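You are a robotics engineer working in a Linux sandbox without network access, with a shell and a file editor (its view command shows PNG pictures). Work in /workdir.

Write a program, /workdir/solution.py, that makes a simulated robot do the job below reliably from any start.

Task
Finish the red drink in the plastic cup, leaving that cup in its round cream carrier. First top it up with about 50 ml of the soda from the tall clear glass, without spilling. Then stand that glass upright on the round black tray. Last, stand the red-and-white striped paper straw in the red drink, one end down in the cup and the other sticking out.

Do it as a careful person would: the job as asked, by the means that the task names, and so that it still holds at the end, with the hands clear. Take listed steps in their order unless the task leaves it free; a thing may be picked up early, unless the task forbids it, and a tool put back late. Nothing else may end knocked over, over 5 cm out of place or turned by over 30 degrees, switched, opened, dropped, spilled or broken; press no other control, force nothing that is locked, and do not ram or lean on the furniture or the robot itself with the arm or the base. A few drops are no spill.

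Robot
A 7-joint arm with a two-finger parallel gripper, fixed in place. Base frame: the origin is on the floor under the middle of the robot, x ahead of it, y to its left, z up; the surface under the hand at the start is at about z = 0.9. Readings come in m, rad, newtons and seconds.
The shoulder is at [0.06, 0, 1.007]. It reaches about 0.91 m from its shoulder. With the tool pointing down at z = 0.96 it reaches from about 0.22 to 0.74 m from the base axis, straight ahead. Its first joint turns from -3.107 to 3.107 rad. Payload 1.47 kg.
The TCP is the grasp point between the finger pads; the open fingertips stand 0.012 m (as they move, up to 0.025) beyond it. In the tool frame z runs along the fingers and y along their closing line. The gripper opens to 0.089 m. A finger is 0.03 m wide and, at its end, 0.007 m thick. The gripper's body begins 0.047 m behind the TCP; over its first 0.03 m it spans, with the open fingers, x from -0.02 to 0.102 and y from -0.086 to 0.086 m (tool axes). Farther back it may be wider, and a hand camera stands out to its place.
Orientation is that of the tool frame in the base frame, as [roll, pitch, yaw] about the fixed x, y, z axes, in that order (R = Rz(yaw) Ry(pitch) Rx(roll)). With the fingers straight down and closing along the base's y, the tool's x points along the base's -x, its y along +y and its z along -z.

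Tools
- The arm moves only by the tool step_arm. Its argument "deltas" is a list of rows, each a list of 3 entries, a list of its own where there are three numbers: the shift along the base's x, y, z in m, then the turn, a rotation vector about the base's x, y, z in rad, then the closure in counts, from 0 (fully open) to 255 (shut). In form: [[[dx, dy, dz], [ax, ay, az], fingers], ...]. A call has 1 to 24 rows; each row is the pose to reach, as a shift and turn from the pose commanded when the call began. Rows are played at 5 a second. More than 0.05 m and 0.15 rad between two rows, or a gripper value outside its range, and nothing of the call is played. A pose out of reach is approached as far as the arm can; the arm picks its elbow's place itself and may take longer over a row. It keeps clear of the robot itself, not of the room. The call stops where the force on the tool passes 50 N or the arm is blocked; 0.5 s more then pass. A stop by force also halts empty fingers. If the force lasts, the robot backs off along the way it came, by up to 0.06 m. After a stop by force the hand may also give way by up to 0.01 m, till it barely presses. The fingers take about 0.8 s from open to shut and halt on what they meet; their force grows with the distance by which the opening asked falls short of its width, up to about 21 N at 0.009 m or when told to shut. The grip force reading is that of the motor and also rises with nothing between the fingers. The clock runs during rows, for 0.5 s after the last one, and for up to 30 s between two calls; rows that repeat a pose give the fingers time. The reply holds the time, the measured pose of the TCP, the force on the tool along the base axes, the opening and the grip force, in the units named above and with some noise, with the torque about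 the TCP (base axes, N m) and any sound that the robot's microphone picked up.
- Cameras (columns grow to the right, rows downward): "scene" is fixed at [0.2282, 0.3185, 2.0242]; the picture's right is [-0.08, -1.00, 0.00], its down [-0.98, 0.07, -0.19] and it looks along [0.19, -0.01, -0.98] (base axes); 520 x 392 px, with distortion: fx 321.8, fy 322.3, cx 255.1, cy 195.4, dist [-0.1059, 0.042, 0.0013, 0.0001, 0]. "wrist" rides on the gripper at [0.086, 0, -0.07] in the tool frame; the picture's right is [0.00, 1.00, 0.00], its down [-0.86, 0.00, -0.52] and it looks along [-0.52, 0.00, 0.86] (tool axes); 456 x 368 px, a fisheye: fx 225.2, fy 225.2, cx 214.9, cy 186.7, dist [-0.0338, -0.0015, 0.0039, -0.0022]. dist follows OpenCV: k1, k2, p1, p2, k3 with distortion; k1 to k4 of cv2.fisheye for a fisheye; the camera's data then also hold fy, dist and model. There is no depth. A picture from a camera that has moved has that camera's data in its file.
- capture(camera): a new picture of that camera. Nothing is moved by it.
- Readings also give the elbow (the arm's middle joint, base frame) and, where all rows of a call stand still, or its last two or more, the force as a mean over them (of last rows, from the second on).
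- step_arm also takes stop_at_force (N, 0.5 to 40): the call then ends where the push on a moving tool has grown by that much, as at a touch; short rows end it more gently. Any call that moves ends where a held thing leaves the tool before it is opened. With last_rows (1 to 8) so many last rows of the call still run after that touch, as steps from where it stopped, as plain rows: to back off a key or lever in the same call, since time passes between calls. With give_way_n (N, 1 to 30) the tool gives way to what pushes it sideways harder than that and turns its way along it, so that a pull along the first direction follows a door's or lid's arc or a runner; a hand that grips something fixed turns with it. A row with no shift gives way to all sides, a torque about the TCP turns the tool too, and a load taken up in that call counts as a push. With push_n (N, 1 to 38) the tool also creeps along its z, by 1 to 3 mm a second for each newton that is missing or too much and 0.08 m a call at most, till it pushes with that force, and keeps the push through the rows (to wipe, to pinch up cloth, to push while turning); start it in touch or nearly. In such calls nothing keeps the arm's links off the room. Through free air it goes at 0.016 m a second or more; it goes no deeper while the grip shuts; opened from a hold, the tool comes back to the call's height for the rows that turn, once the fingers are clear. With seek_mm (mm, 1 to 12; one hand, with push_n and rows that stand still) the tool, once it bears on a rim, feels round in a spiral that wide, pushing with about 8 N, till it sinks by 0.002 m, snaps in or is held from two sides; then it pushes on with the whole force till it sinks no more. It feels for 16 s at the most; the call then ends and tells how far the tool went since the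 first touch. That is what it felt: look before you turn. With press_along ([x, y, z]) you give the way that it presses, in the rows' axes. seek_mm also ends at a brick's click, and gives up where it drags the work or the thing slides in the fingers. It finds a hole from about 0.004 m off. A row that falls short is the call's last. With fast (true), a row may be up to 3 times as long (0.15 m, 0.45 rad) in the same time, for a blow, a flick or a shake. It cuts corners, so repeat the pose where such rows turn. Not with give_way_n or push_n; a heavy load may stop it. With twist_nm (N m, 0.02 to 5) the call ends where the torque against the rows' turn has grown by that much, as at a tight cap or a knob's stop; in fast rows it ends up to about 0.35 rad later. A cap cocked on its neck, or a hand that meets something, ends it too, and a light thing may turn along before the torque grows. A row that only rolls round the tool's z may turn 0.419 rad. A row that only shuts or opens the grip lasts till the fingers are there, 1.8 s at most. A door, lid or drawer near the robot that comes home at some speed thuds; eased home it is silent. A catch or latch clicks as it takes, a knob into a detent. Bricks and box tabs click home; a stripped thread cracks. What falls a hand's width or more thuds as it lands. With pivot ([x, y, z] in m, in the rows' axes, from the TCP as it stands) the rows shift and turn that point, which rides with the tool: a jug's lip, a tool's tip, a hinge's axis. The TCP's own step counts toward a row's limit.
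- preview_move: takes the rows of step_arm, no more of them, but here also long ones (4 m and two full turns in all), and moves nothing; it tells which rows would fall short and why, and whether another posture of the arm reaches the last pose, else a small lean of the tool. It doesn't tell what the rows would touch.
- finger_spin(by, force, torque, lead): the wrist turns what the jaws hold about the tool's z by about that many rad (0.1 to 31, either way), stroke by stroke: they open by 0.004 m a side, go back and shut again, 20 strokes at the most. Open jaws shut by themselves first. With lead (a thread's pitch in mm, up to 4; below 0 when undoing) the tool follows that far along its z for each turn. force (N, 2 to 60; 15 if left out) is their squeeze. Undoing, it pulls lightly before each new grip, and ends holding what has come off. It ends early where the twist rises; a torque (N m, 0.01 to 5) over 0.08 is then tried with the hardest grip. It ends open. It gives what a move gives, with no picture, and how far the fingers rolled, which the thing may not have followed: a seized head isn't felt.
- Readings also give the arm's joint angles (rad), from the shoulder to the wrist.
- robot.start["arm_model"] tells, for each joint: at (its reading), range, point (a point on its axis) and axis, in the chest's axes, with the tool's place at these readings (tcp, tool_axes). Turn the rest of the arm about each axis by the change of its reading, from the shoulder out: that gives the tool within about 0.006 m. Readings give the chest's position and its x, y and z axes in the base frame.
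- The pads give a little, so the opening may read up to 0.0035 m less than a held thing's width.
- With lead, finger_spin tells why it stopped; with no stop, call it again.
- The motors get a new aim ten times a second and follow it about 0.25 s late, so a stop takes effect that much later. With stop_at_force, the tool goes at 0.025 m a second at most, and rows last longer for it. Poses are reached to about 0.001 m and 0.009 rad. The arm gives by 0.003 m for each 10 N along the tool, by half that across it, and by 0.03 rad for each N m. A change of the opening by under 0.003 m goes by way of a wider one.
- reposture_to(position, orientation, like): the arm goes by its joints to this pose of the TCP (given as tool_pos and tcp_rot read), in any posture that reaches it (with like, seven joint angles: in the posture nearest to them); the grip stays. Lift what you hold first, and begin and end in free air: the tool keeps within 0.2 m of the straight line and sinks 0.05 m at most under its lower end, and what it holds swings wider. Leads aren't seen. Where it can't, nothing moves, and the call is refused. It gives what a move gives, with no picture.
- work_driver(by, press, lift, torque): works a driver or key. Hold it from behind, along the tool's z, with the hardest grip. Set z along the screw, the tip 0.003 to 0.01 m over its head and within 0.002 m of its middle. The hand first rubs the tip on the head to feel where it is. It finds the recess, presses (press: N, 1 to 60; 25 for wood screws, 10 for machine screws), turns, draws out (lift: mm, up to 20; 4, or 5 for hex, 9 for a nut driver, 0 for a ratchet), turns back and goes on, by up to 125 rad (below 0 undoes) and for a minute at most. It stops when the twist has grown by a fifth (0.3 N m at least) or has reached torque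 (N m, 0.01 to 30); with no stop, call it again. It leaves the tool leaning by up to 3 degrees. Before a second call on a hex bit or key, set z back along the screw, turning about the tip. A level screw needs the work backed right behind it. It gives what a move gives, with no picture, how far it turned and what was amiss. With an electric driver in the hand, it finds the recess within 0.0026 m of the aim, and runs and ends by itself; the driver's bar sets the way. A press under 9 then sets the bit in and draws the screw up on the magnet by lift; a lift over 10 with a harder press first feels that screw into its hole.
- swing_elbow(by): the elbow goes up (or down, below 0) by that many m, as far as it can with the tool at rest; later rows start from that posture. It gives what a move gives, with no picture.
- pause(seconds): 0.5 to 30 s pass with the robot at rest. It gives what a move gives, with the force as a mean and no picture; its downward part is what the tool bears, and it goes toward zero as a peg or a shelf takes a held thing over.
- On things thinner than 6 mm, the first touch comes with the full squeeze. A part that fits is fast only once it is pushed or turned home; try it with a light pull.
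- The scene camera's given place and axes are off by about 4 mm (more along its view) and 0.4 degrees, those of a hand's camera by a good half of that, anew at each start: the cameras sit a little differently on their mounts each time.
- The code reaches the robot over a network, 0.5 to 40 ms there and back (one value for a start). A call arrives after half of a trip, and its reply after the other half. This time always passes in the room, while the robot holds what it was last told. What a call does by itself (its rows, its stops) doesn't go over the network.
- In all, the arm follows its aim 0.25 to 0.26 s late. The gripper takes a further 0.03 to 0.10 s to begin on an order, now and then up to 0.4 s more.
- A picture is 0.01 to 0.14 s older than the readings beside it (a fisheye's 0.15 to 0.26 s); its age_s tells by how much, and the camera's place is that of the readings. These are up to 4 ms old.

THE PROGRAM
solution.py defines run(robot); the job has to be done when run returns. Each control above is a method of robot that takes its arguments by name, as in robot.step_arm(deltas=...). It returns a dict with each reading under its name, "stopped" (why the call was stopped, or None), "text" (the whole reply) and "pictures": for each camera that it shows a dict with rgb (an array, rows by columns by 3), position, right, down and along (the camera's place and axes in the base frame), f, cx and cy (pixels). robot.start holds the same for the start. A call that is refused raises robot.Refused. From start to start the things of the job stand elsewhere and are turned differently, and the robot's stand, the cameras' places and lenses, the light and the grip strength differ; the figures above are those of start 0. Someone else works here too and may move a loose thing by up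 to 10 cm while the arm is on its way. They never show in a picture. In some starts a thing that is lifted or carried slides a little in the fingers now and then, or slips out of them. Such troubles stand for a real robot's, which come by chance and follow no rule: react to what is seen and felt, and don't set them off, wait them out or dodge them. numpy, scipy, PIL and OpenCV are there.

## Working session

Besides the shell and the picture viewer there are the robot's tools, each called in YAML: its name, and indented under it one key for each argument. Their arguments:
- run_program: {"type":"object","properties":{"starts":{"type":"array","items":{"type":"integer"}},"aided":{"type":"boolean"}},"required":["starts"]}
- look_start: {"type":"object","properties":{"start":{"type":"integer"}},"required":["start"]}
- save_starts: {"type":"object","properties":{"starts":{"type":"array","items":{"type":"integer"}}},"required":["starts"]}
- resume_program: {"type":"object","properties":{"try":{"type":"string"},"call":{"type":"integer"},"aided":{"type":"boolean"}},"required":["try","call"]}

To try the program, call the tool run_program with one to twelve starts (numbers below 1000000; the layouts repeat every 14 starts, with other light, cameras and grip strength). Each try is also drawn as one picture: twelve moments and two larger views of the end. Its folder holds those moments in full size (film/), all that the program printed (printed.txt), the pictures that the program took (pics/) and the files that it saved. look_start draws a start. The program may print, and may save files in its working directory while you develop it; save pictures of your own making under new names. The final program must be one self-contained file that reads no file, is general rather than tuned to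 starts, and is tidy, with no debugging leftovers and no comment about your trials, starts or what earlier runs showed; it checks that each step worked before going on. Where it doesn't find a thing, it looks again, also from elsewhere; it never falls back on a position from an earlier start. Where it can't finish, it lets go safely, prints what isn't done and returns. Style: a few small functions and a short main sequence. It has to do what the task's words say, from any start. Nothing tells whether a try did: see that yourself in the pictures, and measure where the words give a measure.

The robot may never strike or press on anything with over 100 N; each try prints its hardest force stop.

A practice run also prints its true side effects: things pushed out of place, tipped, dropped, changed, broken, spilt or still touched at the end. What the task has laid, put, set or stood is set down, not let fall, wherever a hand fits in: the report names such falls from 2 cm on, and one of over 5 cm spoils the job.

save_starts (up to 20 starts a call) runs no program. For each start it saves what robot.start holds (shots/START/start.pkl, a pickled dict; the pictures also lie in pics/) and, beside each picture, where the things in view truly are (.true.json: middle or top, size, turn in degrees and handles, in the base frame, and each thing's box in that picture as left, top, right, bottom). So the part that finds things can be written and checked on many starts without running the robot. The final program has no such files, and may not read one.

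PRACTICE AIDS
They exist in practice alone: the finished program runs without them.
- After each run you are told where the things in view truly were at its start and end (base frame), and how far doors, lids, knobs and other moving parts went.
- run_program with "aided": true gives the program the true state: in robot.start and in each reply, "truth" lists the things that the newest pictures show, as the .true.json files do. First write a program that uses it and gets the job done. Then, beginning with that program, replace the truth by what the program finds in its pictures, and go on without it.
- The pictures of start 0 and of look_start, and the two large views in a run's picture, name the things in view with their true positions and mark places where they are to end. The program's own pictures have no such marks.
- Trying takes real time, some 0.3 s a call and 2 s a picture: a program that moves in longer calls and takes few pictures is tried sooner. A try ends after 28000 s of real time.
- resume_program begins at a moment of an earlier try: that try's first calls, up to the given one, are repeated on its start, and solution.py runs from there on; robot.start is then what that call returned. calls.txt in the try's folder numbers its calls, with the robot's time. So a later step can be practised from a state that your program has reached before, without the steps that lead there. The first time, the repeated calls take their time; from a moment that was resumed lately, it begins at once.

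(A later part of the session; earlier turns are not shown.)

```bash
cd /workdir && sed -n 330,660p main.py
```

```text
    for u in circle(32)[:16]:
        flanks = [np.maximum(plan.beside(blue, 0.0035 * v), plan.beside(blue, 0.006 * v)) for v in (u, -u)]
        line = np.clip((np.minimum(*flanks) - blue) / 0.15, -0.5, 1)
        score = score + (plan.beside(line, GLASS_R * u) + plan.beside(line, -GLASS_R * u)) / 32
    busy = np.clip(np.abs(plan.blur(plan.grey, 0.002) - plan.blur(plan.grey, 0.005)) / 0.05, 0, 1)
    score -= 0.5 * np.mean([plan.beside(busy, 0.05 * u) for u in circle(16)], 0)
    return plan.spot(plan.blur(score, 0.0008), 0.3)


def find_tray(view):
    """The middle of a dark disc of the tray's size."""
    plan = Plan(view, TRAY_RIM - 0.005, None, 0.004)
    rings = [[plan.beside(plan.grey, (TRAY_R + d) * u) for u in circle(32)] for d in (0.012, -0.01, -0.055)]
    score = np.clip((np.array(rings[0]) - np.maximum(rings[1], rings[2])) / 0.5, -0.3, 1).mean(0)
    return plan.spot(plan.blur(score, 0.004), 0.43)


def redness(image):
    return image @ np.float32([1, -2, 1])


def find_straw(view, near=None):
    """Middle and direction (x, y, angle) of a thin red line of the straw's length on something plain."""
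    plan = Plan(view, COUNTER + STRAW_R, near, 0.003 if near is None else 0.0015)
    red, half = plan.blur(redness(plan.image), 0.002), int(STRAW_L / 2 / plan.cell)
    directions, scores = circle(120)[:60], []
    for u in directions:
        across = 0.01 * np.cross(UP, u)
        flanks = plan.beside(red, across), plan.beside(red, -across)
        greys = plan.beside(plan.grey, 1.4 * across), plan.beside(plan.grey, -1.4 * across)
        line = red - (flanks[0] + flanks[1]) / 2 - np.abs(flanks[0] - flanks[1]) / 2
        plain = plan.seen & (np.abs(greys[0] - greys[1]) < 0.4) & (np.minimum(*greys) > 3.3)
        kernel = np.zeros((2 * half + 1,) * 2, np.float32)
        kernel[tuple(np.rint(half + np.outer(u[1::-1], np.arange(-half, half + 1))).astype(int))] = 1
        scores.append(cv2.filter2D(np.clip(line / 0.08, -0.5, 1) * plain, -1, kernel / kernel.sum()))
    index = plan.best(np.max(scores, 0), 0.55)
    return index and trace_straw(view, plan.points[index], directions[np.argmax([s[index] for s in scores])])


def trace_straw(view, middle, along):
    """Refine a straw's line and its ends."""
    s, t, across = np.arange(-0.13, 0.13, 0.001), np.arange(-0.012, 0.0121, 0.0005), np.cross(UP, along)
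    strip = view.sample(redness(view.image), middle + s[:, None, None] * along + t[:, None] * across)
    strip = gaussian_filter(strip - np.median(strip, 1, keepdims=True), (3, 2))
    core = np.abs(s) < 0.07
    slope, offset = np.polyfit(s[core], t[strip[core].argmax(1)], 1)
    profile = map_coordinates(strip, [np.arange(len(s)), (slope * s + offset - t[0]) / 0.0005], order=1)
    profile = np.minimum(profile, 0.7 * np.median(profile[core]))
    centre = s[np.convolve(profile, np.ones(int(STRAW_L / 0.001) + 4), "same").argmax()]
    x, y, _ = middle + centre * along + (slope * centre + offset) * across
    return np.array([x, y, np.arctan2(along[1], along[0]) + slope])


def rim_in_view(view, rim):
    """Whether a thin dark ring runs where the glass's rim should be, as far as the ground behind it is light."""
    grey, u, steps = gaussian_filter(view.image.mean(2), 0.8), circle(72), np.arange(-0.009, 0.0091, 0.001)
    points = rim + grid(steps, steps, [-0.003, 0, 0.003])[:, None] + GLASS_R * u
    across = np.cross(np.cross(UP, u), points - view.position)
    across *= 0.003 / np.linalg.norm(across, axis=-1, keepdims=True)
    flank = np.minimum(view.sample(grey, points + across), view.sample(grey, points - across))
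    line, light = np.clip((flank - view.sample(grey, points)) / 0.15, -0.5, 1), flank > np.percentile(grey, 85) - 0.8
    score = ((line * light).sum(1) / np.maximum(light.sum(1), 30)).max()
    return score > 0.33


def fit_rim(view, R, rim, drop, lean):
    """Fit the rim of the glass in the fingers, up to `drop` under `rim`; R: axes ahead, left and up.

    Returns the rim's shift along those axes and its forward lean, or None if no rim is there."""
    grey = view.image.mean(2)
    dark = np.clip(gaussian_filter(grey, 5) - gaussian_filter(grey, 1.2), -0.3, 0.5)
    ring, scale = GLASS_R * circle(72), np.array([1, 1, 1, 20])

    def score(v):
        x, y, z, a = (np.atleast_2d(v) * scale).T[..., None]
        local = np.stack([x + ring[:, 0] * np.cos(a), y + ring[:, 1], z - ring[:, 0] * np.sin(a)], -1)
        return view.sample(dark, rim + local @ R.T).mean(1) - np.abs(z[:, 0])

    seeds = grid(np.linspace(-0.01, 0.01, 11), np.linspace(-0.006, 0.006, 7), np.arange(0.006, -drop, -0.0015),
                 np.arange(-lean, lean + 0.01, 0.04) / 20)
    fits = [minimize(lambda v: -score(v)[0], seed, method="Nelder-Mead", bounds=np.c_[seed - 0.004, seed + 0.004],
                     options=dict(initial_simplex=seed + 0.001 * np.eye(5, 4), xatol=3e-5))
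            for seed in seeds[np.argsort(-score(seeds))[:4]]]
    fit = min(fits, key=lambda f: f.fun)
    return fit.x * scale if -fit.fun > 0.12 else None


def drink_in_view(view, cup):
    """Whether the red drink lies where the cup is taken to be."""
    points = at_height(cup, CUP_RIM - 0.027) + 0.018 * circle(24)
    points = points[np.linalg.norm(view.pixels(points) - view.centre, axis=1) < 0.9 * view.focal[0]]
    return len(points) == 0 or np.mean(view.sample(view.image[..., 0] - view.image[..., 1], points) > 0.4) > 0.6


def stripes(view, origins, directions, s, leeway, contrast):
    """Of many lines, the one with the most evenly spaced red stripes: its index, their strength and their end."""
    red = view.sample(view.image[..., 0] - view.image[..., 1], origins[:, None] + s[:, None] * directions[:, None])
    waves = np.clip((red - gaussian_filter1d(red, 0.004 / (s[1] - s[0]))) / contrast, -1, 1)
    carriers = np.exp(2j * np.pi * s[:, None] / (STRIPE * np.arange(1 - leeway, 1 + leeway, 0.01)))
    spectra = waves @ carriers / len(s)
    line, k = np.unravel_index(np.abs(spectra).argmax(), spectra.shape)
    strength = abs(spectra[line, k])
    match = waves[line] * np.real(carriers[:, k] / spectra[line, k]) * strength
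    return line, strength, s[np.cumsum(match - 0.2).argmax()]


def fit_straw(view, p, R):
    """Side offset, angle and stub of a straw that runs between the fingertips of that pose, or None."""
    sides, angles = grid(np.arange(-0.012, 0.0121, 0.001), np.radians(np.arange(-66, 55, 1.5))).T
    origins = p + STRAW_DEPTH * R[:, 2] + np.outer(sides, R[:, 1])
    directions = np.outer(np.cos(angles), R[:, 0]) - np.outer(np.sin(angles), R[:, 2])
    line, strength, end = stripes(view, origins, directions, np.arange(-0.1, 0.085, 0.0005), 0.35, 0.25)
    return (sides[line], angles[line], end) if strength > 0.1 and end > -0.06 else None


def straw_in_cup(view, cup):
    """Whether a striped straw rises out of the cup at its rim, to whichever side."""
    places, turns, leans = grid(np.radians(np.arange(0, 360, 3)), np.radians(np.arange(-24, 25, 6)),
                                np.radians([18, 24, 30, 36])).T
    origins = at_height(cup, CUP_RIM) + (CUP_R - 0.008) * level(places)
    directions = np.sin(leans)[:, None] * level(places + turns) + np.outer(np.cos(leans), UP)
    return stripes(view, origins, directions, np.arange(0, 0.072, 0.001), 0.1, 0.05)[1] > 0.45


# ---------------------------------------------------------------- finding and planning

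class Job:
    """What is known of the things and how far the work has come."""

    def __init__(self, robot):
        self.arm = Arm(robot)
        self.cup = self.tray = self.glass = self.straw = None
        self.hold = self.full_weight = self.pinch = None
        self.side, self.straw_taken, self.lookouts = 1, False, cycle((-0.6, 0.7, 0.0, 1.1, -0.3, 0.35))

    def obstacles(self, *names):
        """Upright cylinders: middle, radius and top."""
        things = dict(cup=(self.cup, CUP_R, CUP_RIM), tray=(self.tray, TRAY_R, TRAY_RIM),
                      glass=(self.glass, GLASS_R + 0.003, TRAY_FLOOR + GLASS_H))
        return [things[name] for name in names]

    def choose(self, poses_for, headings, obstacles, hand=HAND):
        """The heading whose poses have most room, earlier ones preferred, and that room."""
        things = self.obstacles(*obstacles)
        rooms = [min(self.arm.chain.ease(p, R, things, hand) for p, R in poses_for(h)) for h in headings]
        best = int(np.argmax(np.array(rooms) - 0.01 * np.arange(len(rooms))))
        return headings[best], rooms[best]

    def highest_on_way(self, p, R, margin, obstacles):
        """The top of the highest thing that the TCP passes within that margin on its way to a pose."""
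        way = np.array([point for point, _ in self.arm.way(p, R)])
        return max([COUNTER] + [top for spot, radius, top in self.obstacles(*obstacles)
                                if apart(way, spot).min() < radius + margin])


def slants(spot, *sides):
    """Headings for coming at a spot slantwise, where the wrist is high and free to roll."""
    return bearing(spot) + np.outer(sides, np.radians([50, 43, 57, 36, 64, 29, 72, 22, 80, 15])).ravel()


def search(job, finder, name):
    """Look for a thing with both cameras, with the arm in one place after another."""
    for _ in range(6):
        angle = next(job.lookouts)
        job.arm.fly(at_height(SHOULDER + 0.45 * level(angle), HIGH + 0.08), tool_axes(angle + 0.3, np.radians(70)))
        for camera in ("scene", "wrist"):
            found = finder(job.arm.look(camera))
            if found is not None:
                return found
    raise Trouble(f"the {name} is nowhere to be seen")


def look_closely(job, finder, spot, name):
    """Find a thing exactly with the hand's camera over it, following it if it has been moved."""
    if spot is None:
        spot = search(job, finder, name)
    for _ in range(4):
        for dip in np.radians([55, 42, 30]):
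            poses = lambda h: [(at_height(spot - 0.05 * level(h), HIGH), tool_axes(h, dip))]
            heading, room = job.choose(poses, slants(spot, job.side, -job.side), [])
            if room > 0.3:
                break
        job.arm.fly(*poses(heading)[0])
        seen, spot = spot, finder(job.arm.look(), spot)
        if spot is None:
            spot = search(job, finder, name)
        elif apart(seen, spot) < 0.03:
            return spot
    raise Trouble(f"the {name} cannot be made out from close by")


def survey(job):
    """Find roughly where the things are."""
    view = job.arm.look("scene")
    job.cup, job.tray, job.glass, job.straw = find_cup(view), find_tray(view), find_glass(view), find_straw(view)
    if job.tray is None:
        job.tray = search(job, find_tray, "tray")


# ---------------------------------------------------------------- the glass

class Hold:
    """Where the glass sits in the fingers: its rim ahead of and above the TCP, and the hand's dip."""

    def __init__(self):
        self.rim, self.dip, self.bias = np.array([GLASS_AHEAD, 0, GLASS_HOLD]), GLASS_DIP, np.zeros(4)

    def measure(self, arm, view, drop=0.006, lean=0.0):
        p, R = arm.pose()
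        R = R @ tool_axes(0, self.dip).T
        return fit_rim(view, R, p + R @ self.rim, drop, lean)

    def update(self, arm):
        """Follow any sliding of the glass in the fingers; returns the view used."""
        view = arm.look()
        if arm.width() < 0.05:
            raise Trouble("the glass has left the fingers")
        fit = self.measure(arm, view, drop=self.rim[2] - 0.01, lean=0.16)
        change = np.zeros(4) if fit is None else (fit - self.bias) * [1, 0, 1, 1]
        if np.linalg.norm(change[:3]) > 0.003 or abs(change[3]) > 0.04:
            self.rim = turn([0, -change[3], 0]) @ (self.rim + change[:3])
            self.dip -= change[3]
        return view

    def pose(self, foot, heading):
        """The tool's pose that has the glass upright with its foot there."""
        return foot + GLASS_H * UP - turn(heading * UP) @ self.rim, tool_axes(heading, self.dip)

    def pour_pose(self, cup, heading, side, tilt):
        """The glass tilted toward the cup, its lip as low over the cup's middle as there is room for."""
        toward, roll = level(heading - side * np.pi / 2), turn(side * tilt * level(heading))
        R = roll @ tool_axes(heading, self.dip)
        lip = roll @ (turn(heading * UP) @ self.rim + GLASS_R * toward)
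        p = cup - np.interp(tilt, [0, 0.95], [0.085, 0.009]) * toward - lip
        wall = p + lip - np.outer(np.linspace(0, GLASS_H, 16), roll @ UP)
        finger = p + np.array([[x, side * y, z] for x in (-0.017, 0, 0.017) for y, z in FINGER_BACK]) @ R.T
        hull = np.vstack([wall, finger])
        floor = np.interp(apart(hull, cup), [CUP_R + 0.007, CUP_R + 0.025], [CUP_RIM + 0.011, COUNTER + 0.025])
        return p + UP * max((floor - hull[:, 2]).max(), COUNTER + GLASS_LIFT - wall[-1, 2]), R


def stand_off(heading):
    return -0.15 * level(heading) + 0.06 * UP


def stand_heading(job, spot, side):
    """The best heading for taking or leaving the glass at a spot, and its room."""
    def poses(heading):
        p, R = Hold().pose(at_height(spot, COUNTER), heading)
        return [(p + share * stand_off(heading), R) for share in (0, 0.5, 1)]
    return job.choose(poses, slants(spot, side), ["cup", "tray"])


def pour_heading(job, side):
    poses = lambda heading: [Hold().pour_pose(job.cup, heading, side, tilt) for tilt in (0, 1.45)]
    return job.choose(poses, slants(job.cup, side), ["tray"])


def choose_side(job):
    """The hand keeps to one side of the glass from taking it to leaving it."""
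    def room(side):
        plans = stand_heading(job, job.glass, side), pour_heading(job, side), stand_heading(job, job.tray, side)
        return min(room for _, room in plans)
    job.side = 1 if room(1) > room(-1) - 0.2 else -1


def glass_stands(job, p, R, floor):
    """Whether the glass stands upright in its place, seen from that pose or else from higher up."""
    for lift in (0.0, 0.09):
        job.arm.move(p + lift * UP, R)
        if rim_in_view(job.arm.look(), at_height(job.glass, floor + GLASS_H)):
            return True
    return False


def take_glass(job):
    """Close in on the glass by short steps, looking before each, then grip and lift it."""
    arm, hold = job.arm, Hold()
    job.glass = look_closely(job, find_glass, job.glass, "glass")
    choose_side(job)
    heading, room = stand_heading(job, job.glass, job.side)
    if room < 0:
        raise Trouble("there is no room for the hand at the glass")
    p, R = hold.pose(at_height(job.glass, COUNTER), heading)
    arm.fly(p + stand_off(heading), R)
    for share in (1.0, 0.8, 0.6, 0.42, 0.24):
        if not glass_stands(job, p + share * stand_off(heading), R, COUNTER):
            raise Trouble("the glass has been moved")
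    arm.move(p, R, pace=0.012)
    arm.grip(0)
    hold.bias = hold.measure(arm, arm.look())
    if hold.bias is None or np.abs(hold.bias[:2]).max() > 0.01 or not 0.055 < arm.width() < 0.068:
        raise Trouble("the glass is not gripped well")
    job.hold = hold
    arm.shift(GLASS_LIFT * UP, pace=0.01)
    hold.update(arm)
    if arm.weigh(1) < 1.5:
        raise Trouble("the glass has not come up with the hand")


def carry_glass(job, spot, heading):
    """Carry the glass upright to a spot by short legs, a little above whatever lies on the way."""
    arm, hold = job.arm, job.hold
    for legs_left in range(int(apart(arm.aim[0], spot) / 0.1) + 1, 0, -1):
        p, R = arm.between(*hold.pose(spot, heading), 1 / legs_left)
        foot = job.highest_on_way(p, R, 0.055, ["cup", "tray"]) + GLASS_LIFT
        arm.rise(foot + GLASS_H - hold.rim[2])
        arm.move(at_height(p, arm.aim[0][2]), R)
        hold.update(arm)


def set_glass_down(job, spot, floor):
    """Stand the held glass at a spot and draw the hand away; tells whether it stays upright."""
    arm, hold = job.arm, job.hold
    heading = stand_heading(job, spot, job.side)[0]
    carry_glass(job, spot, heading)
    arm.move(*hold.pose(at_height(spot, floor + 0.015), heading), pace=0.008)
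    if not arm.touch_down(0.04, 3.0):
        raise Trouble("the glass finds nothing to stand on")
    arm.grip(OPENING)
    job.hold, job.glass = None, spot
    arm.shift(0.55 * stand_off(heading))
    return glass_stands(job, *arm.aim, floor)


class Pour:
    """Tilts the held glass over the cup and tells by its weight how much has run out."""

    def __init__(self, job):
        self.job, self.heading, self.tilt = job, pour_heading(job, job.side)[0], 0.0
```

```bash
cd /workdir && sed -n 660,1100p main.py
```

```text
    def pose(self, tilt):
        return self.job.hold.pour_pose(self.job.cup, self.heading, self.job.side, tilt)

    def tilt_to(self, goal, step):
        angles = np.linspace(self.tilt, goal, int(abs(goal - self.tilt) / step) + 2)
        self.job.arm.move(*self.pose(self.tilt), pace=0.002)
        self.tilt = goal
        self.job.arm.follow([self.pose(angle) for angle in angles[1:]])

    def tilt_on(self, by):
        """Tilt a little more, too slowly to slosh, if the glass still sits well."""
        hold = self.job.hold
        hold.update(self.job.arm)
        if hold.rim[2] < 0.038 or abs(hold.dip - GLASS_DIP) > 0.25:
            raise Trouble("the glass has slid too far to pour from")
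        if self.tilt > 1.6:
            raise Trouble("no more soda comes out")
        self.tilt_to(self.tilt + by, 0.004)

    def poured(self, seconds):
        return (self.job.full_weight - self.job.arm.weigh(seconds)) / NEWTON_PER_ML

    def run(self, before):
        """Feel for the tilt at which the soda starts to run, then close in on the amount."""
        self.job.hold.update(self.job.arm)
        self.tilt_to(np.radians(55), 0.05)
        if not drink_in_view(self.job.hold.update(self.job.arm), self.job.cup):
            raise Trouble("the cup is not under the glass")
        enough = min(before + 12, SODA_ML - 5)
        while self.poured(6) < enough or self.poured(20) < enough:
            self.tilt_on(np.radians(2.5 if before < 10 else 1.0))
        while (missing := SODA_ML - self.poured(90)) > 5:
            self.tilt_on((missing - 1 if missing > 12 else 4) / ML_PER_RAD)
            self.job.arm.wait(6)


def top_up(job):
    arm = job.arm
    job.cup = look_closely(job, find_cup, job.cup, "cup")
    take_glass(job)
    pour = Pour(job)
    carry_glass(job, pour.pose(0)[0], pour.heading)
    arm.move(*pour.pose(0), pace=0.01)
    if job.full_weight is None:
        job.full_weight, poured = arm.weigh(120), 0.0
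    else:
        poured = pour.poured(90)
    if poured < SODA_ML - 7:
        try:
            pour.run(poured)
        finally:
            pour.tilt_to(0.0, 0.05)
        job.hold.update(arm)
        poured = pour.poured(60)
    print(f"about {poured:.0f} ml of soda poured")
    if poured < SODA_ML - 11:
        raise Trouble("too little soda has come out")


def glass_to_tray(job):
    arm = job.arm
    if job.hold is None:
        take_glass(job)
    for _ in range(4):
        seen = find_tray(arm.look("scene"))
        job.tray = job.tray if seen is None else seen
        if apart(arm.aim[0], job.tray) < 0.03:
            break
        carry_glass(job, job.tray, stand_heading(job, job.tray, job.side)[0])
    if not set_glass_down(job, job.tray, TRAY_FLOOR):
        raise Trouble("the glass is not seen upright on the tray")


# ---------------------------------------------------------------- the straw

def lying_pose(middle, heading, angle=0.0, stub=STRAW_STUB):
    """The tool's pose that has the straw level, its middle there and its stub toward the heading."""
    R = tool_axes(heading, np.pi / 2 + angle)
    return middle + (STRAW_L / 2 - stub) * level(heading) - STRAW_DEPTH * R[:, 2], R


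def upright_pose(spot, heading, lean=0.0, angle=0.0, stub=STRAW_STUB):
    """The pose with level fingers that has the straw upright on a spot, or leaning across it to the near side."""
    R = turn(-np.sign(wrap(heading - bearing(spot))) * lean * level(heading)) @ tool_axes(heading, max(angle, 0.0))
    along = np.cos(angle) * R[:, 0] - np.sin(angle) * R[:, 2]
    return spot - 0.04 * at_height(along, 0.0) + (STRAW_L - stub) * along - STRAW_DEPTH * R[:, 2], R


def clear_spot(job):
    """Free counter between the cup and the tray, within easy reach."""
    spot = job.cup + (job.tray - job.cup) / 3
    return at_height(SHOULDER + min(apart(spot, SHOULDER), 0.56) * level(bearing(spot)), COUNTER + STRAW_R)


def plan_pinch(job, middle):
    """Heading and angle for a pinch near an end of the straw, with the fingers as upright as the reach allows."""
    ends = sorted(job.straw[2] + np.array([0, np.pi]), key=lambda h: abs(wrap(h - bearing(middle))))
    for obstacles in (["cup", "glass", "tray"], ["cup", "glass"]):
        for angle in np.radians([0, 15, -15, 30, -30]):
            poses = lambda h: [lying_pose(middle + lift * UP, h, angle) for lift in (0, 0.04)]
            heading, room = job.choose(poses, ends, obstacles, NARROW_HAND)
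            if room > 0.1:
                return heading, angle
    raise Trouble("there is no room for the hand at the straw")


def check_pinch(job):
    """Measure how the straw sits in the fingers, and insist that it sits square."""
    arm = job.arm
    fit = fit_straw(arm.look(), *arm.pose())
    if not 0.003 < arm.width() < 0.01:
        raise Trouble("the straw is not in the fingers")
    if fit:
        job.pinch = fit[1], max(fit[2], 0.01)
    if not fit or abs(job.pinch[0]) > np.radians(11) or abs(job.pinch[1] - STRAW_STUB) > 0.022:
        raise Trouble("the straw does not sit square in the fingers")


def hover_over_straw(job):
    """Bring the half-open fingers over the straw near an end; returns the straw's angle to them."""
    arm = job.arm
    job.straw = look_closely(job, find_straw, job.straw, "straw")
    middle = at_height(job.straw, COUNTER + STRAW_R)
    heading, angle = plan_pinch(job, middle)
    p, R = lying_pose(middle, heading, angle)
    arm.grip(0.03)
    arm.fly(p + 0.04 * UP, R)
    for _ in range(3):
        fit = fit_straw(arm.look(), p, R)
        if fit is None:
            break
        side, angle, stub = fit
        p = p + side * R[:, 1] + (stub - STRAW_STUB) * level(heading)
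        arm.move(p + 0.04 * UP, R, pace=0.015)
        if abs(stub - STRAW_STUB) < 0.015:
            return angle
    raise Trouble("the straw has been moved")


def take_straw(job):
    arm, angle = job.arm, hover_over_straw(job)
    if arm.touch_down(0.055, 3.0):
        arm.shift(0.001 * UP)
    arm.grip(0.001)
    job.pinch, job.straw_taken = (angle, STRAW_STUB), True
    arm.shift(0.04 * UP, pace=0.01)
    check_pinch(job)


def carry_straw(job, middle, heading):
    """Carry the straw level and low, so that it falls softly if it slips, but over all that is in the way."""
    arm = job.arm
    p, R = lying_pose(middle, heading, *job.pinch)
    height = max(job.highest_on_way(p, R, 0.19, ["glass"]), CUP_RIM) + 0.055
    arm.rise(height)
    halfway = at_height(arm.between(p, R, 0.5)[0], height)
    half_turned = tool_axes(bearing(halfway) + (slant(*arm.aim) + slant(p, R)) / 2, np.pi / 2 + job.pinch[0])
    arm.move(arm.chain.within_reach(halfway, half_turned), half_turned)
    arm.move(at_height(p, height), R)


def lay_straw_down(job):
    """Lay the held straw on free counter, where it can be pinched afresh."""
    arm, middle = job.arm, clear_spot(job)
    if arm.aim[1][2, 2] > -0.4:
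        arm.rise(CUP_RIM + STRAW_L)
        arm.move(at_height(middle, arm.aim[0][2]), arm.aim[1])
    poses = lambda h: [lying_pose(middle + 0.035 * UP, h, *job.pinch)]
    heading = job.choose(poses, slants(middle, 1, -1), ["cup", "glass", "tray"], NARROW_HAND)[0]
    carry_straw(job, middle, heading)
    arm.move(*poses(heading)[0])
    arm.touch_down(0.05, 3.0)
    arm.grip(0.03)
    job.straw = middle


def bring_straw(job, heading):
    """Raise the straw upright over free counter, then bring it over the cup."""
    spot = clear_spot(job)
    first_heading = heading + bearing(spot) - bearing(job.cup)
    carry_straw(job, spot, first_heading)
    for place, h in ((spot, first_heading), (job.cup, heading)):
        check_pinch(job)
        job.arm.move(*upright_pose(at_height(place, CUP_RIM + 0.02), h, 0.0, *job.pinch), pace=0.02)
    check_pinch(job)


def stand_straw(job, heading):
    """Lower the straw to the cup's bottom, lean it to the rim and let go."""
    arm, end = job.arm, at_height(job.cup, CUP_FLOOR + 0.02)
    p, R = upright_pose(end, heading, 0.0, *job.pinch)
    arm.move(p, R, pace=0.012)
    if not arm.touch_down(0.035, 3.0):
        raise Trouble("the straw does not find the bottom of the cup")
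    end = end + arm.aim[0] - p + 0.003 * UP
    arm.follow([upright_pose(end, heading, lean, *job.pinch) for lean in np.linspace(0, STRAW_LEAN, 18)])
    arm.grip(0.04)
    job.pinch, job.straw = None, job.cup
    arm.shift(-0.06 * arm.aim[1][:, 2])


def straw_stands(job, heading):
    """Look at the cup from close by, then lift the hand clear."""
    arm, R = job.arm, tool_axes(heading, np.radians(18))
    p = at_height(job.cup - 0.03 * level(bearing(job.cup)) - 0.08 * level(heading), COUNTER + 0.18)
    arm.rise(HIGH)
    arm.grip(OPENING)
    arm.fly(arm.chain.within_reach(p, R), R)
    view = arm.look()
    arm.rise(HIGH)
    return straw_in_cup(view, job.cup)


def straw_to_cup(job):
    job.cup = look_closely(job, find_cup, job.cup, "cup")
    poses = lambda h: [upright_pose(at_height(job.cup, z), h, lean)
                       for z, lean in ((CUP_RIM + 0.02, 0.0), (CUP_FLOOR, STRAW_LEAN))]
    heading = job.choose(poses, slants(job.cup, 1, -1), ["tray", "glass"])[0]
    if job.straw_taken and straw_stands(job, heading):
        return
    take_straw(job)
    bring_straw(job, heading)
    stand_straw(job, heading)
    if not straw_stands(job, heading):
        raise Trouble("the straw does not stand in the cup")


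# ---------------------------------------------------------------- the sequence

def let_go(job):
    """Set down whatever is in the hand, and lift the hand clear."""
    arm = job.arm
    if job.hold and arm.width() > 0.05:
        set_glass_down(job, job.glass, COUNTER)
    elif job.pinch and arm.width() > 0.003:
        lay_straw_down(job)
    elif job.pinch:
        job.straw = arm.aim[0]
    job.hold = job.pinch = None
    arm.grip(OPENING if arm.width() > 0.045 else 0.03)
    arm.rise(HIGH)
    arm.grip(OPENING)


def attempt(job, step, tries=20):
    """Do a step, starting it afresh with an empty hand after trouble; tells whether it worked."""
    for _ in range(tries):
        try:
            step(job)
            return True
        except (Trouble, job.arm.robot.Refused) as trouble:
            print(f"{step.__name__}: {trouble}")
            if step is not let_go and not attempt(job, let_go, 4):
                break
    return False


def run(robot):
    job = Job(robot)
    steps = [(survey, "find the things"), (top_up, "top up the drink"),
             (glass_to_tray, "stand the glass on the tray"), (straw_to_cup, "stand the straw in the drink")]
    for i, (step, _) in enumerate(steps):
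        if not attempt(job, step):
            print("not done:", "; ".join(what for _, what in steps[i:]))
            return
    print("done")
```

```bash
cd /workdir && cat dbg.py mk.sh exp3.py sh.sh
```

```text
# ======== dev hooks
np.set_printoptions(precision=3,suppress=True,linewidth=200)
import sys as _sys
_T={}
def _who(n=2):
    f=_sys._getframe(n); names=[]
    while f and f.f_code.co_name!='run':
        if f.f_code.co_name not in ('follow','move','shift','play','_play','<genexpr>','<lambda>','_look','_w'): names.append(f.f_code.co_name)
        f=f.f_back
    return '/'.join(names[:2][::-1])
_p=Arm.play
def _play(self,poses,**o):
    r=_p(self,poses,**o); s=self.state
    F=np.array(s['ft_force'])
    if r or np.abs(F[:2]).max()>2 or F[2]>2 or F[2]<-6: print(' !play',s['time'],_who(),r,'F',F,'p',s['tool_pos'],'w',s['grip_width'])
    return r
Arm.play=_play
class _R:
    def __init__(s,r): s._r=r; s.n=0
    def __getattr__(s,k):
        a=getattr(s._r,k)
        if k in('start','Refused'): return a
        def f(**kw):
            s.n+=1; r=a(**kw)
            if k=='capture':
                _T.clear(); _T.update({t['name']:t for t in r.get('truth',[])})
            if k=='reposture_to': print(' repost',r['time'],np.array(r['joint angles']),'like',np.array(kw['like']),r['stopped'])
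            return r
        return f
_l=Arm.look
def _look(self,camera='wrist'):
    v=_l(self,camera); s=self.state
    tt=' '.join(f"{n[-5:]}{_T[n]['centre']}t{_T[n]['tilt']}" for n in ('tall glass','paper straw') if n in _T)
    print(f" look#{self.robot.n} {s['time']} {_who()} {camera} p{s['tool_pos']} q{np.round(s['joint angles'],1)} w{s['grip_width']} {tt}")
    return v
Arm.look=_look
def _wrapf(name):
    f=globals()[name]
    def _w(*a,**k):
        _best[0]=9; r=f(*a,**k); print('   ',name,'->',r,('sc %.2f'%-_best[0]) if name=='fit_rim' else ''); return r
    globals()[name]=_w
_mz=minimize
_best=[9]
def minimize(*a,**k):
    r=_mz(*a,**k); _best[0]=min(_best[0],r.fun); return r
for _n in ('drink_in_view','find_cup','find_glass','find_tray','find_straw','fit_rim','stripes','fit_straw','plan_pinch'): _wrapf(_n)
_wg=Arm.weigh
def _weigh(self,t):
    r=_wg(self,t); print(f'    weigh {t} {r:.3f}'); return r
Arm.weigh=_weigh
_run=run
def run(robot):
    import io,contextlib
    buf=io.StringIO()
    try:
        with contextlib.redirect_stdout(buf): _run(_R(robot))
    finally:
        open('log.txt','w').write(buf.getvalue())
        print('\n'.join(l[:150] for l in buf.getvalue().split('\n') if l and l[0]!=' '))

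sed 's/^    return score > 0.33$/    print("    rim %.2f" % score); return score > 0.33/' main.py | cat - dbg.py "$@" > solution.py

# ======== experiment: straw cycles, forced drops
_H={}
_ss=stand_straw
def stand_straw(job,h):
    _H['h']=h; _ss(job,h)
def _truth(job):
    job.arm.look(); t=_T.get('paper straw')
    if t is None:
        job.arm.look('scene'); t=_T.get('paper straw')
    if t is None: return None,None
    c=np.array(t['centre']); f=t['foot_top_z']; lean=np.arccos(np.clip((f[1]-f[0]-0.003)/0.197,0,1)); u=level(np.radians(t['yaw']))
    u=u if u@(c-job.cup)>0 else -u
    return c,np.sin(lean)*u+np.cos(lean)*UP
def _stands(job,c): return c is not None and apart(c,job.cup)<0.035 and abs(c[2]-0.95)<0.012
def _regrasp(job,c,d,far):
    arm=job.arm; z=level(_H['h']); y=np.cross(z,d); y/=np.linalg.norm(y); R=np.column_stack([np.cross(y,z),y,z])
    p=c+0.0585*d-0.0222*z
    if far:
        arm.grip(0.05); q,Q=upright_pose(at_height(job.cup,CUP_FLOOR+0.02),_H['h']); arm.fly(q-0.1*z,Q); arm.move(p-0.07*z,R)
    arm.move(p,R); arm.grip(0.001); job.pinch=(-np.arcsin(d@z),STRAW_STUB)
    if arm.width()<0.003: raise Trouble('exp: missed')
    arm.move(*upright_pose(at_height(job.cup,CUP_FLOOR+0.02),_H['h'],0,*job.pinch),pace=0.012)
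def _drop(job):
    job.arm.grip(0.02); job.arm.grip(0.001)
def _run(robot):
    job=Job(robot); arm=job.arm; rng=np.random.default_rng(int(robot.start['tool_pos'][0]*1e4)+SEED)
    attempt(job,survey); job.cup=look_closely(job,find_cup,job.cup,'cup'); print('tray',attempt(job,glass_to_tray))
    n=0
    while arm.state['time']<TMAX:
        ok=attempt(job,straw_to_cup,6); c,d=_truth(job); print('T%.0f result'%arm.state['time'],ok,'truly',_stands(job,c),c,d)
        if not _stands(job,c) or 'h' not in _H: return
        try:
            for i in range(NSHORT):
                _regrasp(job,c,d,i==0); stand_straw(job,_H['h']); c,d=_truth(job); n+=1
                print('    short',_stands(job,c),c-job.cup,d)
                if not _stands(job,c): raise Trouble('exp: TOPPLED after %d'%n)
            _regrasp(job,c,d,NSHORT==0); h=_H['h']; spot=clear_spot(job); h1=h+bearing(spot)-bearing(job.cup)
            arm.move(*upright_pose(at_height(job.cup,CUP_RIM+0.02),h,0,*job.pinch),pace=0.015)
            kind=rng.choice(KINDS); t=rng.uniform(0,1)
            goal=upright_pose(at_height(spot,CUP_RIM+0.02),h1,0,*job.pinch)
            if kind=='transit': arm.move(*arm.between(*goal,0.7*t))
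            else:
                arm.move(*goal); goal=lying_pose(at_height(spot,0.997),h1,*job.pinch)
                if kind=='turn': arm.move(*arm.between(*goal,0.8*t))
                else:
                    arm.move(*goal); az=bearing(job.cup)+np.radians(75+130*t)
                    m=at_height(job.cup+0.07*level(az),CUP_RIM+0.012); carry_straw(job,m,az); arm.move(*lying_pose(m,az,*job.pinch))
            _drop(job); arm.wait(2); c,d=_truth(job); print('forced',kind,'%.2f'%t,'->',c,d,'n',n)
        except Trouble as e: print('exp trouble',e)
        attempt(job,let_go,4)
SEED,TMAX,NSHORT,KINDS=1,720,4,['transit','turn','rim']
# show a run's log compactly: sh.sh RUN FROM TO
sed -n "$2,$3p" runs/$1/log.txt | grep -v repost | sed 's/np.float64//g; s/np.int64//g; s/ q\[[^]]*\]//; s/the commanded pose.*F/F/; s/\(\.[0-9][0-9][0-9][0-9]\)[0-9]*/\1/g' | cut -c1-200
```

```bash
cd /workdir && sed -i "s/^SEED,TMAX,NSHORT,KINDS=.*/SEED,TMAX,NSHORT,KINDS=2,500,0,['rim']/" exp3.py && ./mk.sh exp3.py && python -c "import ast;ast.parse(open('solution.py').read())" && tail -2 solution.py
```

```text
        attempt(job,let_go,4)
SEED,TMAX,NSHORT,KINDS=2,500,0,['rim']
```

run_program:
  starts: [0,1,2,5,6,12]
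  aided: true

```text
start 0: the program ran to its end; ended at 643 s after 403 calls; force stops 0; side effects: none; picture: runs/016_start0/film.png
truly, at the start (base frame, m): tall glass middle [0.546, 0.437, 0.975], turned -32.0 degrees; red cup middle [0.709, 0.204, 0.911], turned -44.0 degrees; tray top [0.235, 0.618, 0.905], turned 147.0 degrees; paper straw middle [0.443, 0.25, 0.903], turned 166.0 degrees
truly, at the end (base frame, m): tall glass middle [0.231, 0.616, 0.979], turned -3.0 degrees; red cup middle [0.709, 0.204, 0.911], turned -44.0 degrees; tray top [0.234, 0.618, 0.904], turned 147.0 degrees; paper straw middle [0.455, 0.373, 0.903], turned -35.0 degrees
truly, parts that move: lane one cup carrier slides from 0 (shut) to 587 (open) mm: 587 at the start, 587 to 587 on the way, 587 at the end
tray True
straw_to_cup: the straw is not in the fingers
straw_to_cup: the arm stopped: stopped in row 13: the held thing left the tool; the commanded pose is now the measured one
straw_to_cup: the straw is not in the fingers
straw_to_cup: the arm stopped: stopped in row 9: the held thing left the tool; the commanded pose is now the measured one
T386 result True truly True [0.682 0.199 0.948] [-0.514 -0.018  0.858]
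exp trouble the arm stopped: stopped in row 23: the held thing left the tool; the commanded pose is now the measured one
straw_to_cup: the arm stopped: stopped in row 7: the held thing left the tool; the commanded pose is now the measured one
straw_to_cup: the arm stopped: stopped in row 7: the held thing left the tool; the commanded pose is now the measured one
T618 result True truly True [0.682 0.199 0.948] [-0.513 -0.036  0.858]
exp trouble the arm stopped: stopped in row 21: the held thing left the tool; the commanded pose is now the measured one

start 1: the program ran to its end; ended at 2565 s after 1787 calls; force stops 0; side effects: none; picture: runs/016_start1/film.png
truly, at the start (base frame, m): tall glass middle [0.585, 0.463, 0.975], turned -157.0 degrees; red cup middle [0.709, 0.204, 0.911], turned -44.0 degrees; tray top [0.355, 0.666, 0.904], turned -47.0 degrees; paper straw middle [0.241, 0.356, 0.903], turned -27.0 degrees
truly, at the end (base frame, m): tall glass middle [0.29, 0.746, 0.979], turned -138.0 degrees; red cup middle [0.709, 0.204, 0.911], turned -44.0 degrees; tray top [0.321, 0.692, 0.904], turned -47.0 degrees; paper straw middle [0.241, 0.356, 0.903], turned -27.0 degrees
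truly, parts that move: lane one cup carrier slides from 0 (shut) to 587 (open) mm: 587 at the start, 587 to 587 on the way, 587 at the end; lane two key slides from 0 (shut) to 4 (open) mm: -0 at the start, -0 to -0 on the way, -0 at the end; lane one key slides from 0 (shut) to 4 (open) mm: -0 at the start, -0 to -0 on the way, -0 at the end
glass_to_tray: the glass is not seen upright on the tray
glass_to_tray: the glass cannot be made out from close by
glass_to_tray: the glass is nowhere to be seen
glass_to_tray: the glass is nowhere to be seen
glass_to_tray: the glass is nowhere to be seen
glass_to_tray: the glass is nowhere to be seen
glass_to_tray: the glass is nowhere to be seen
glass_to_tray: the glass is nowhere to be seen
glass_to_tray: the glass cannot be made out from close by
glass_to_tray: the glass is nowhere to be seen
glass_to_tray: the glass is nowhere to be seen
glass_to_tray: the glass is nowhere to be seen
glass_to_tray: the glass is nowhere to be seen
glass_to_tray: the glass is nowhere to be seen
glass_to_tray: the glass cannot be made out from close by
glass_to_tray: the glass is nowhere to be seen
glass_to_tray: the glass is nowhere to be seen
glass_to_tray: the glass is nowhere to be seen
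glass_to_tray: the glass is nowhere to be seen
glass_to_tray: the glass is nowhere to be seen
tray False

start 2: the program ran to its end; ended at 630 s after 362 calls; force stops 0; side effects: none; picture: runs/016_start2/film.png
truly, at the start (base frame, m): tall glass middle [0.419, 0.393, 0.975], turned 8.0 degrees; red cup middle [0.674, 0.168, 0.911], turned -44.0 degrees; tray top [0.268, 0.659, 0.905], turned 32.0 degrees; paper straw middle [0.253, 0.344, 0.903], turned -46.0 degrees
truly, at the end (base frame, m): tall glass middle [0.273, 0.661, 0.98], turned 32.0 degrees; red cup middle [0.673, 0.168, 0.911], turned -44.0 degrees; tray top [0.268, 0.659, 0.905], turned 32.0 degrees; paper straw middle [0.604, 0.108, 0.944], turned 33.0 degrees; lane one cup carrier middle [0.672, 0.169, 0.836], slid to 0.587 (shut 0.0, open 0.587)
truly, parts that move: lane one cup carrier slides from 0 (shut) to 587 (open) mm: 587 at the start, 587 to 587 on the way, 587 at the end
tray True
T172 result True truly True [0.647 0.168 0.948] [-0.52  -0.046  0.853]
forced rim 0.28 -> [0.621 0.244 0.944] [-0.552  0.707  0.442] n 0
straw_to_cup: the straw does not sit square in the fingers
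T374 result True truly True [0.647 0.167 0.947] [-0.503 -0.053  0.863]
forced rim 0.52 -> [0.593 0.208 0.944] [-0.853  0.277  0.442] n 0
straw_to_cup: the straw does not sit square in the fingers
T577 result True truly True [0.647 0.171 0.948] [-0.494 -0.052  0.868]
forced rim 0.98 -> [0.604 0.108 0.944] [-0.752 -0.489  0.442] n 0

start 5: the program ran to its end; ended at 806 s after 521 calls; force stops 0; side effects: none; picture: runs/016_start5/film.png
truly, at the start (base frame, m): tall glass middle [0.525, -0.122, 0.975], turned 9.0 degrees; red cup middle [0.545, -0.408, 0.911], turned -89.0 degrees; tray top [0.379, 0.229, 0.904], turned -93.0 degrees; paper straw middle [0.311, -0.178, 0.903], turned 46.0 degrees
truly, at the end (base frame, m): tall glass middle [0.376, 0.23, 0.979], turned 60.0 degrees; red cup middle [0.545, -0.408, 0.911], turned -89.0 degrees; paper straw middle [0.591, -0.353, 0.951], turned 50.0 degrees; round tray middle [0.379, 0.229, 0.912], turned -93.0 degrees
truly, parts that move: lane one cup carrier slides from 0 (shut) to 587 (open) mm: 587 at the start, 587 to 587 on the way, 587 at the end; lane one key slides from 0 (shut) to 4 (open) mm: -0 at the start, -0 to -0 on the way, -0 at the end
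tray True
T172 result True truly True [ 0.529 -0.387  0.948] [-0.318  0.393  0.863]
forced rim 0.12 -> [ 0.591 -0.353  0.951] [0.552 0.658 0.513] n 0
straw_to_cup: the straw cannot be made out from close by
straw_to_cup: the straw cannot be made out from close by
straw_to_cup: the straw cannot be made out from close by
straw_to_cup: the straw cannot be made out from close by
straw_to_cup: the straw cannot be made out from close by
straw_to_cup: the straw cannot be made out from close by
T806 result False truly False [ 0.591 -0.353  0.951] [0.552 0.658 0.513]

start 6: the program ran to its end; ended at 493 s after 325 calls; force stops 0; side effects: none; picture: runs/016_start6/film.png
truly, at the start (base frame, m): tall glass middle [0.729, 0.415, 0.975], turned 23.0 degrees; red cup middle [0.744, 0.098, 0.911], turned -44.0 degrees; tray top [0.447, 0.498, 0.904], turned -44.0 degrees; paper straw middle [0.345, 0.129, 0.903], turned 125.0 degrees
truly, at the end (base frame, m): tall glass middle [0.437, 0.505, 0.979], turned 46.0 degrees; red cup middle [0.743, 0.098, 0.911], turned -35.0 degrees; tray top [0.447, 0.498, 0.904], turned -44.0 degrees; paper straw middle [0.634, 0.093, 0.94], turned -4.0 degrees; lane one cup carrier middle [0.743, 0.099, 0.836], slid to 0.587 (shut 0.0, open 0.587)
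truly, parts that move: lane one cup carrier slides from 0 (shut) to 587 (open) mm: 587 at the start, 587 to 587 on the way, 587 at the end
tray True
T168 result True truly True [0.718 0.103 0.947] [-0.49   0.122  0.863]
forced rim 0.74 -> [0.671 0.1   0.95 ] [-0.864  0.015  0.503] n 0
straw_to_cup: the straw has been moved
straw_to_cup: the straw is not in the fingers
straw_to_cup: the straw is not in the fingers
straw_to_cup: the arm stopped: stopped in row 4: the held thing left the tool; the commanded pose is now the measured one
straw_to_cup: the straw is not in the fingers
straw_to_cup: the straw has been moved
T493 result False truly False [0.634 0.093 0.94 ] [-0.916  0.064  0.396]

start 12: the program ran to its end; ended at 589 s after 342 calls; force stops 0; side effects: none; picture: runs/016_start12/film.png
truly, at the start (base frame, m): tall glass middle [0.428, 0.255, 0.975], turned -88.0 degrees; red cup middle [0.709, 0.133, 0.911], turned -44.0 degrees; tray top [0.259, 0.687, 0.905], turned 51.0 degrees; paper straw middle [0.461, 0.177, 0.903], turned -132.0 degrees
truly, at the end (base frame, m): tall glass middle [0.26, 0.691, 0.98], turned -49.0 degrees; red cup middle [0.709, 0.133, 0.911], turned -43.0 degrees; paper straw middle [0.643, 0.174, 0.948], turned -31.0 degrees; lane one cup carrier middle [0.708, 0.134, 0.836], slid to 0.587 (shut 0.0, open 0.587)
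truly, parts that move: lane one cup carrier slides from 0 (shut) to 587 (open) mm: 587 at the start, 587 to 587 on the way, 587 at the end
tray True
T175 result True truly True [0.683 0.134 0.948] [-0.514 -0.018  0.858]
exp trouble the arm stopped: it fell short
T318 result True truly True [0.682 0.135 0.948] [-0.513 -0.027  0.858]
forced rim 0.10 -> [0.687 0.212 0.947] [-0.153  0.865  0.477] n 0
straw_to_cup: the straw does not sit square in the fingers
T546 result True truly True [0.682 0.134 0.948] [-0.514  0.     0.858]
forced rim 0.48 -> [0.643 0.174 0.948] [-0.749  0.45   0.487] n 0
```

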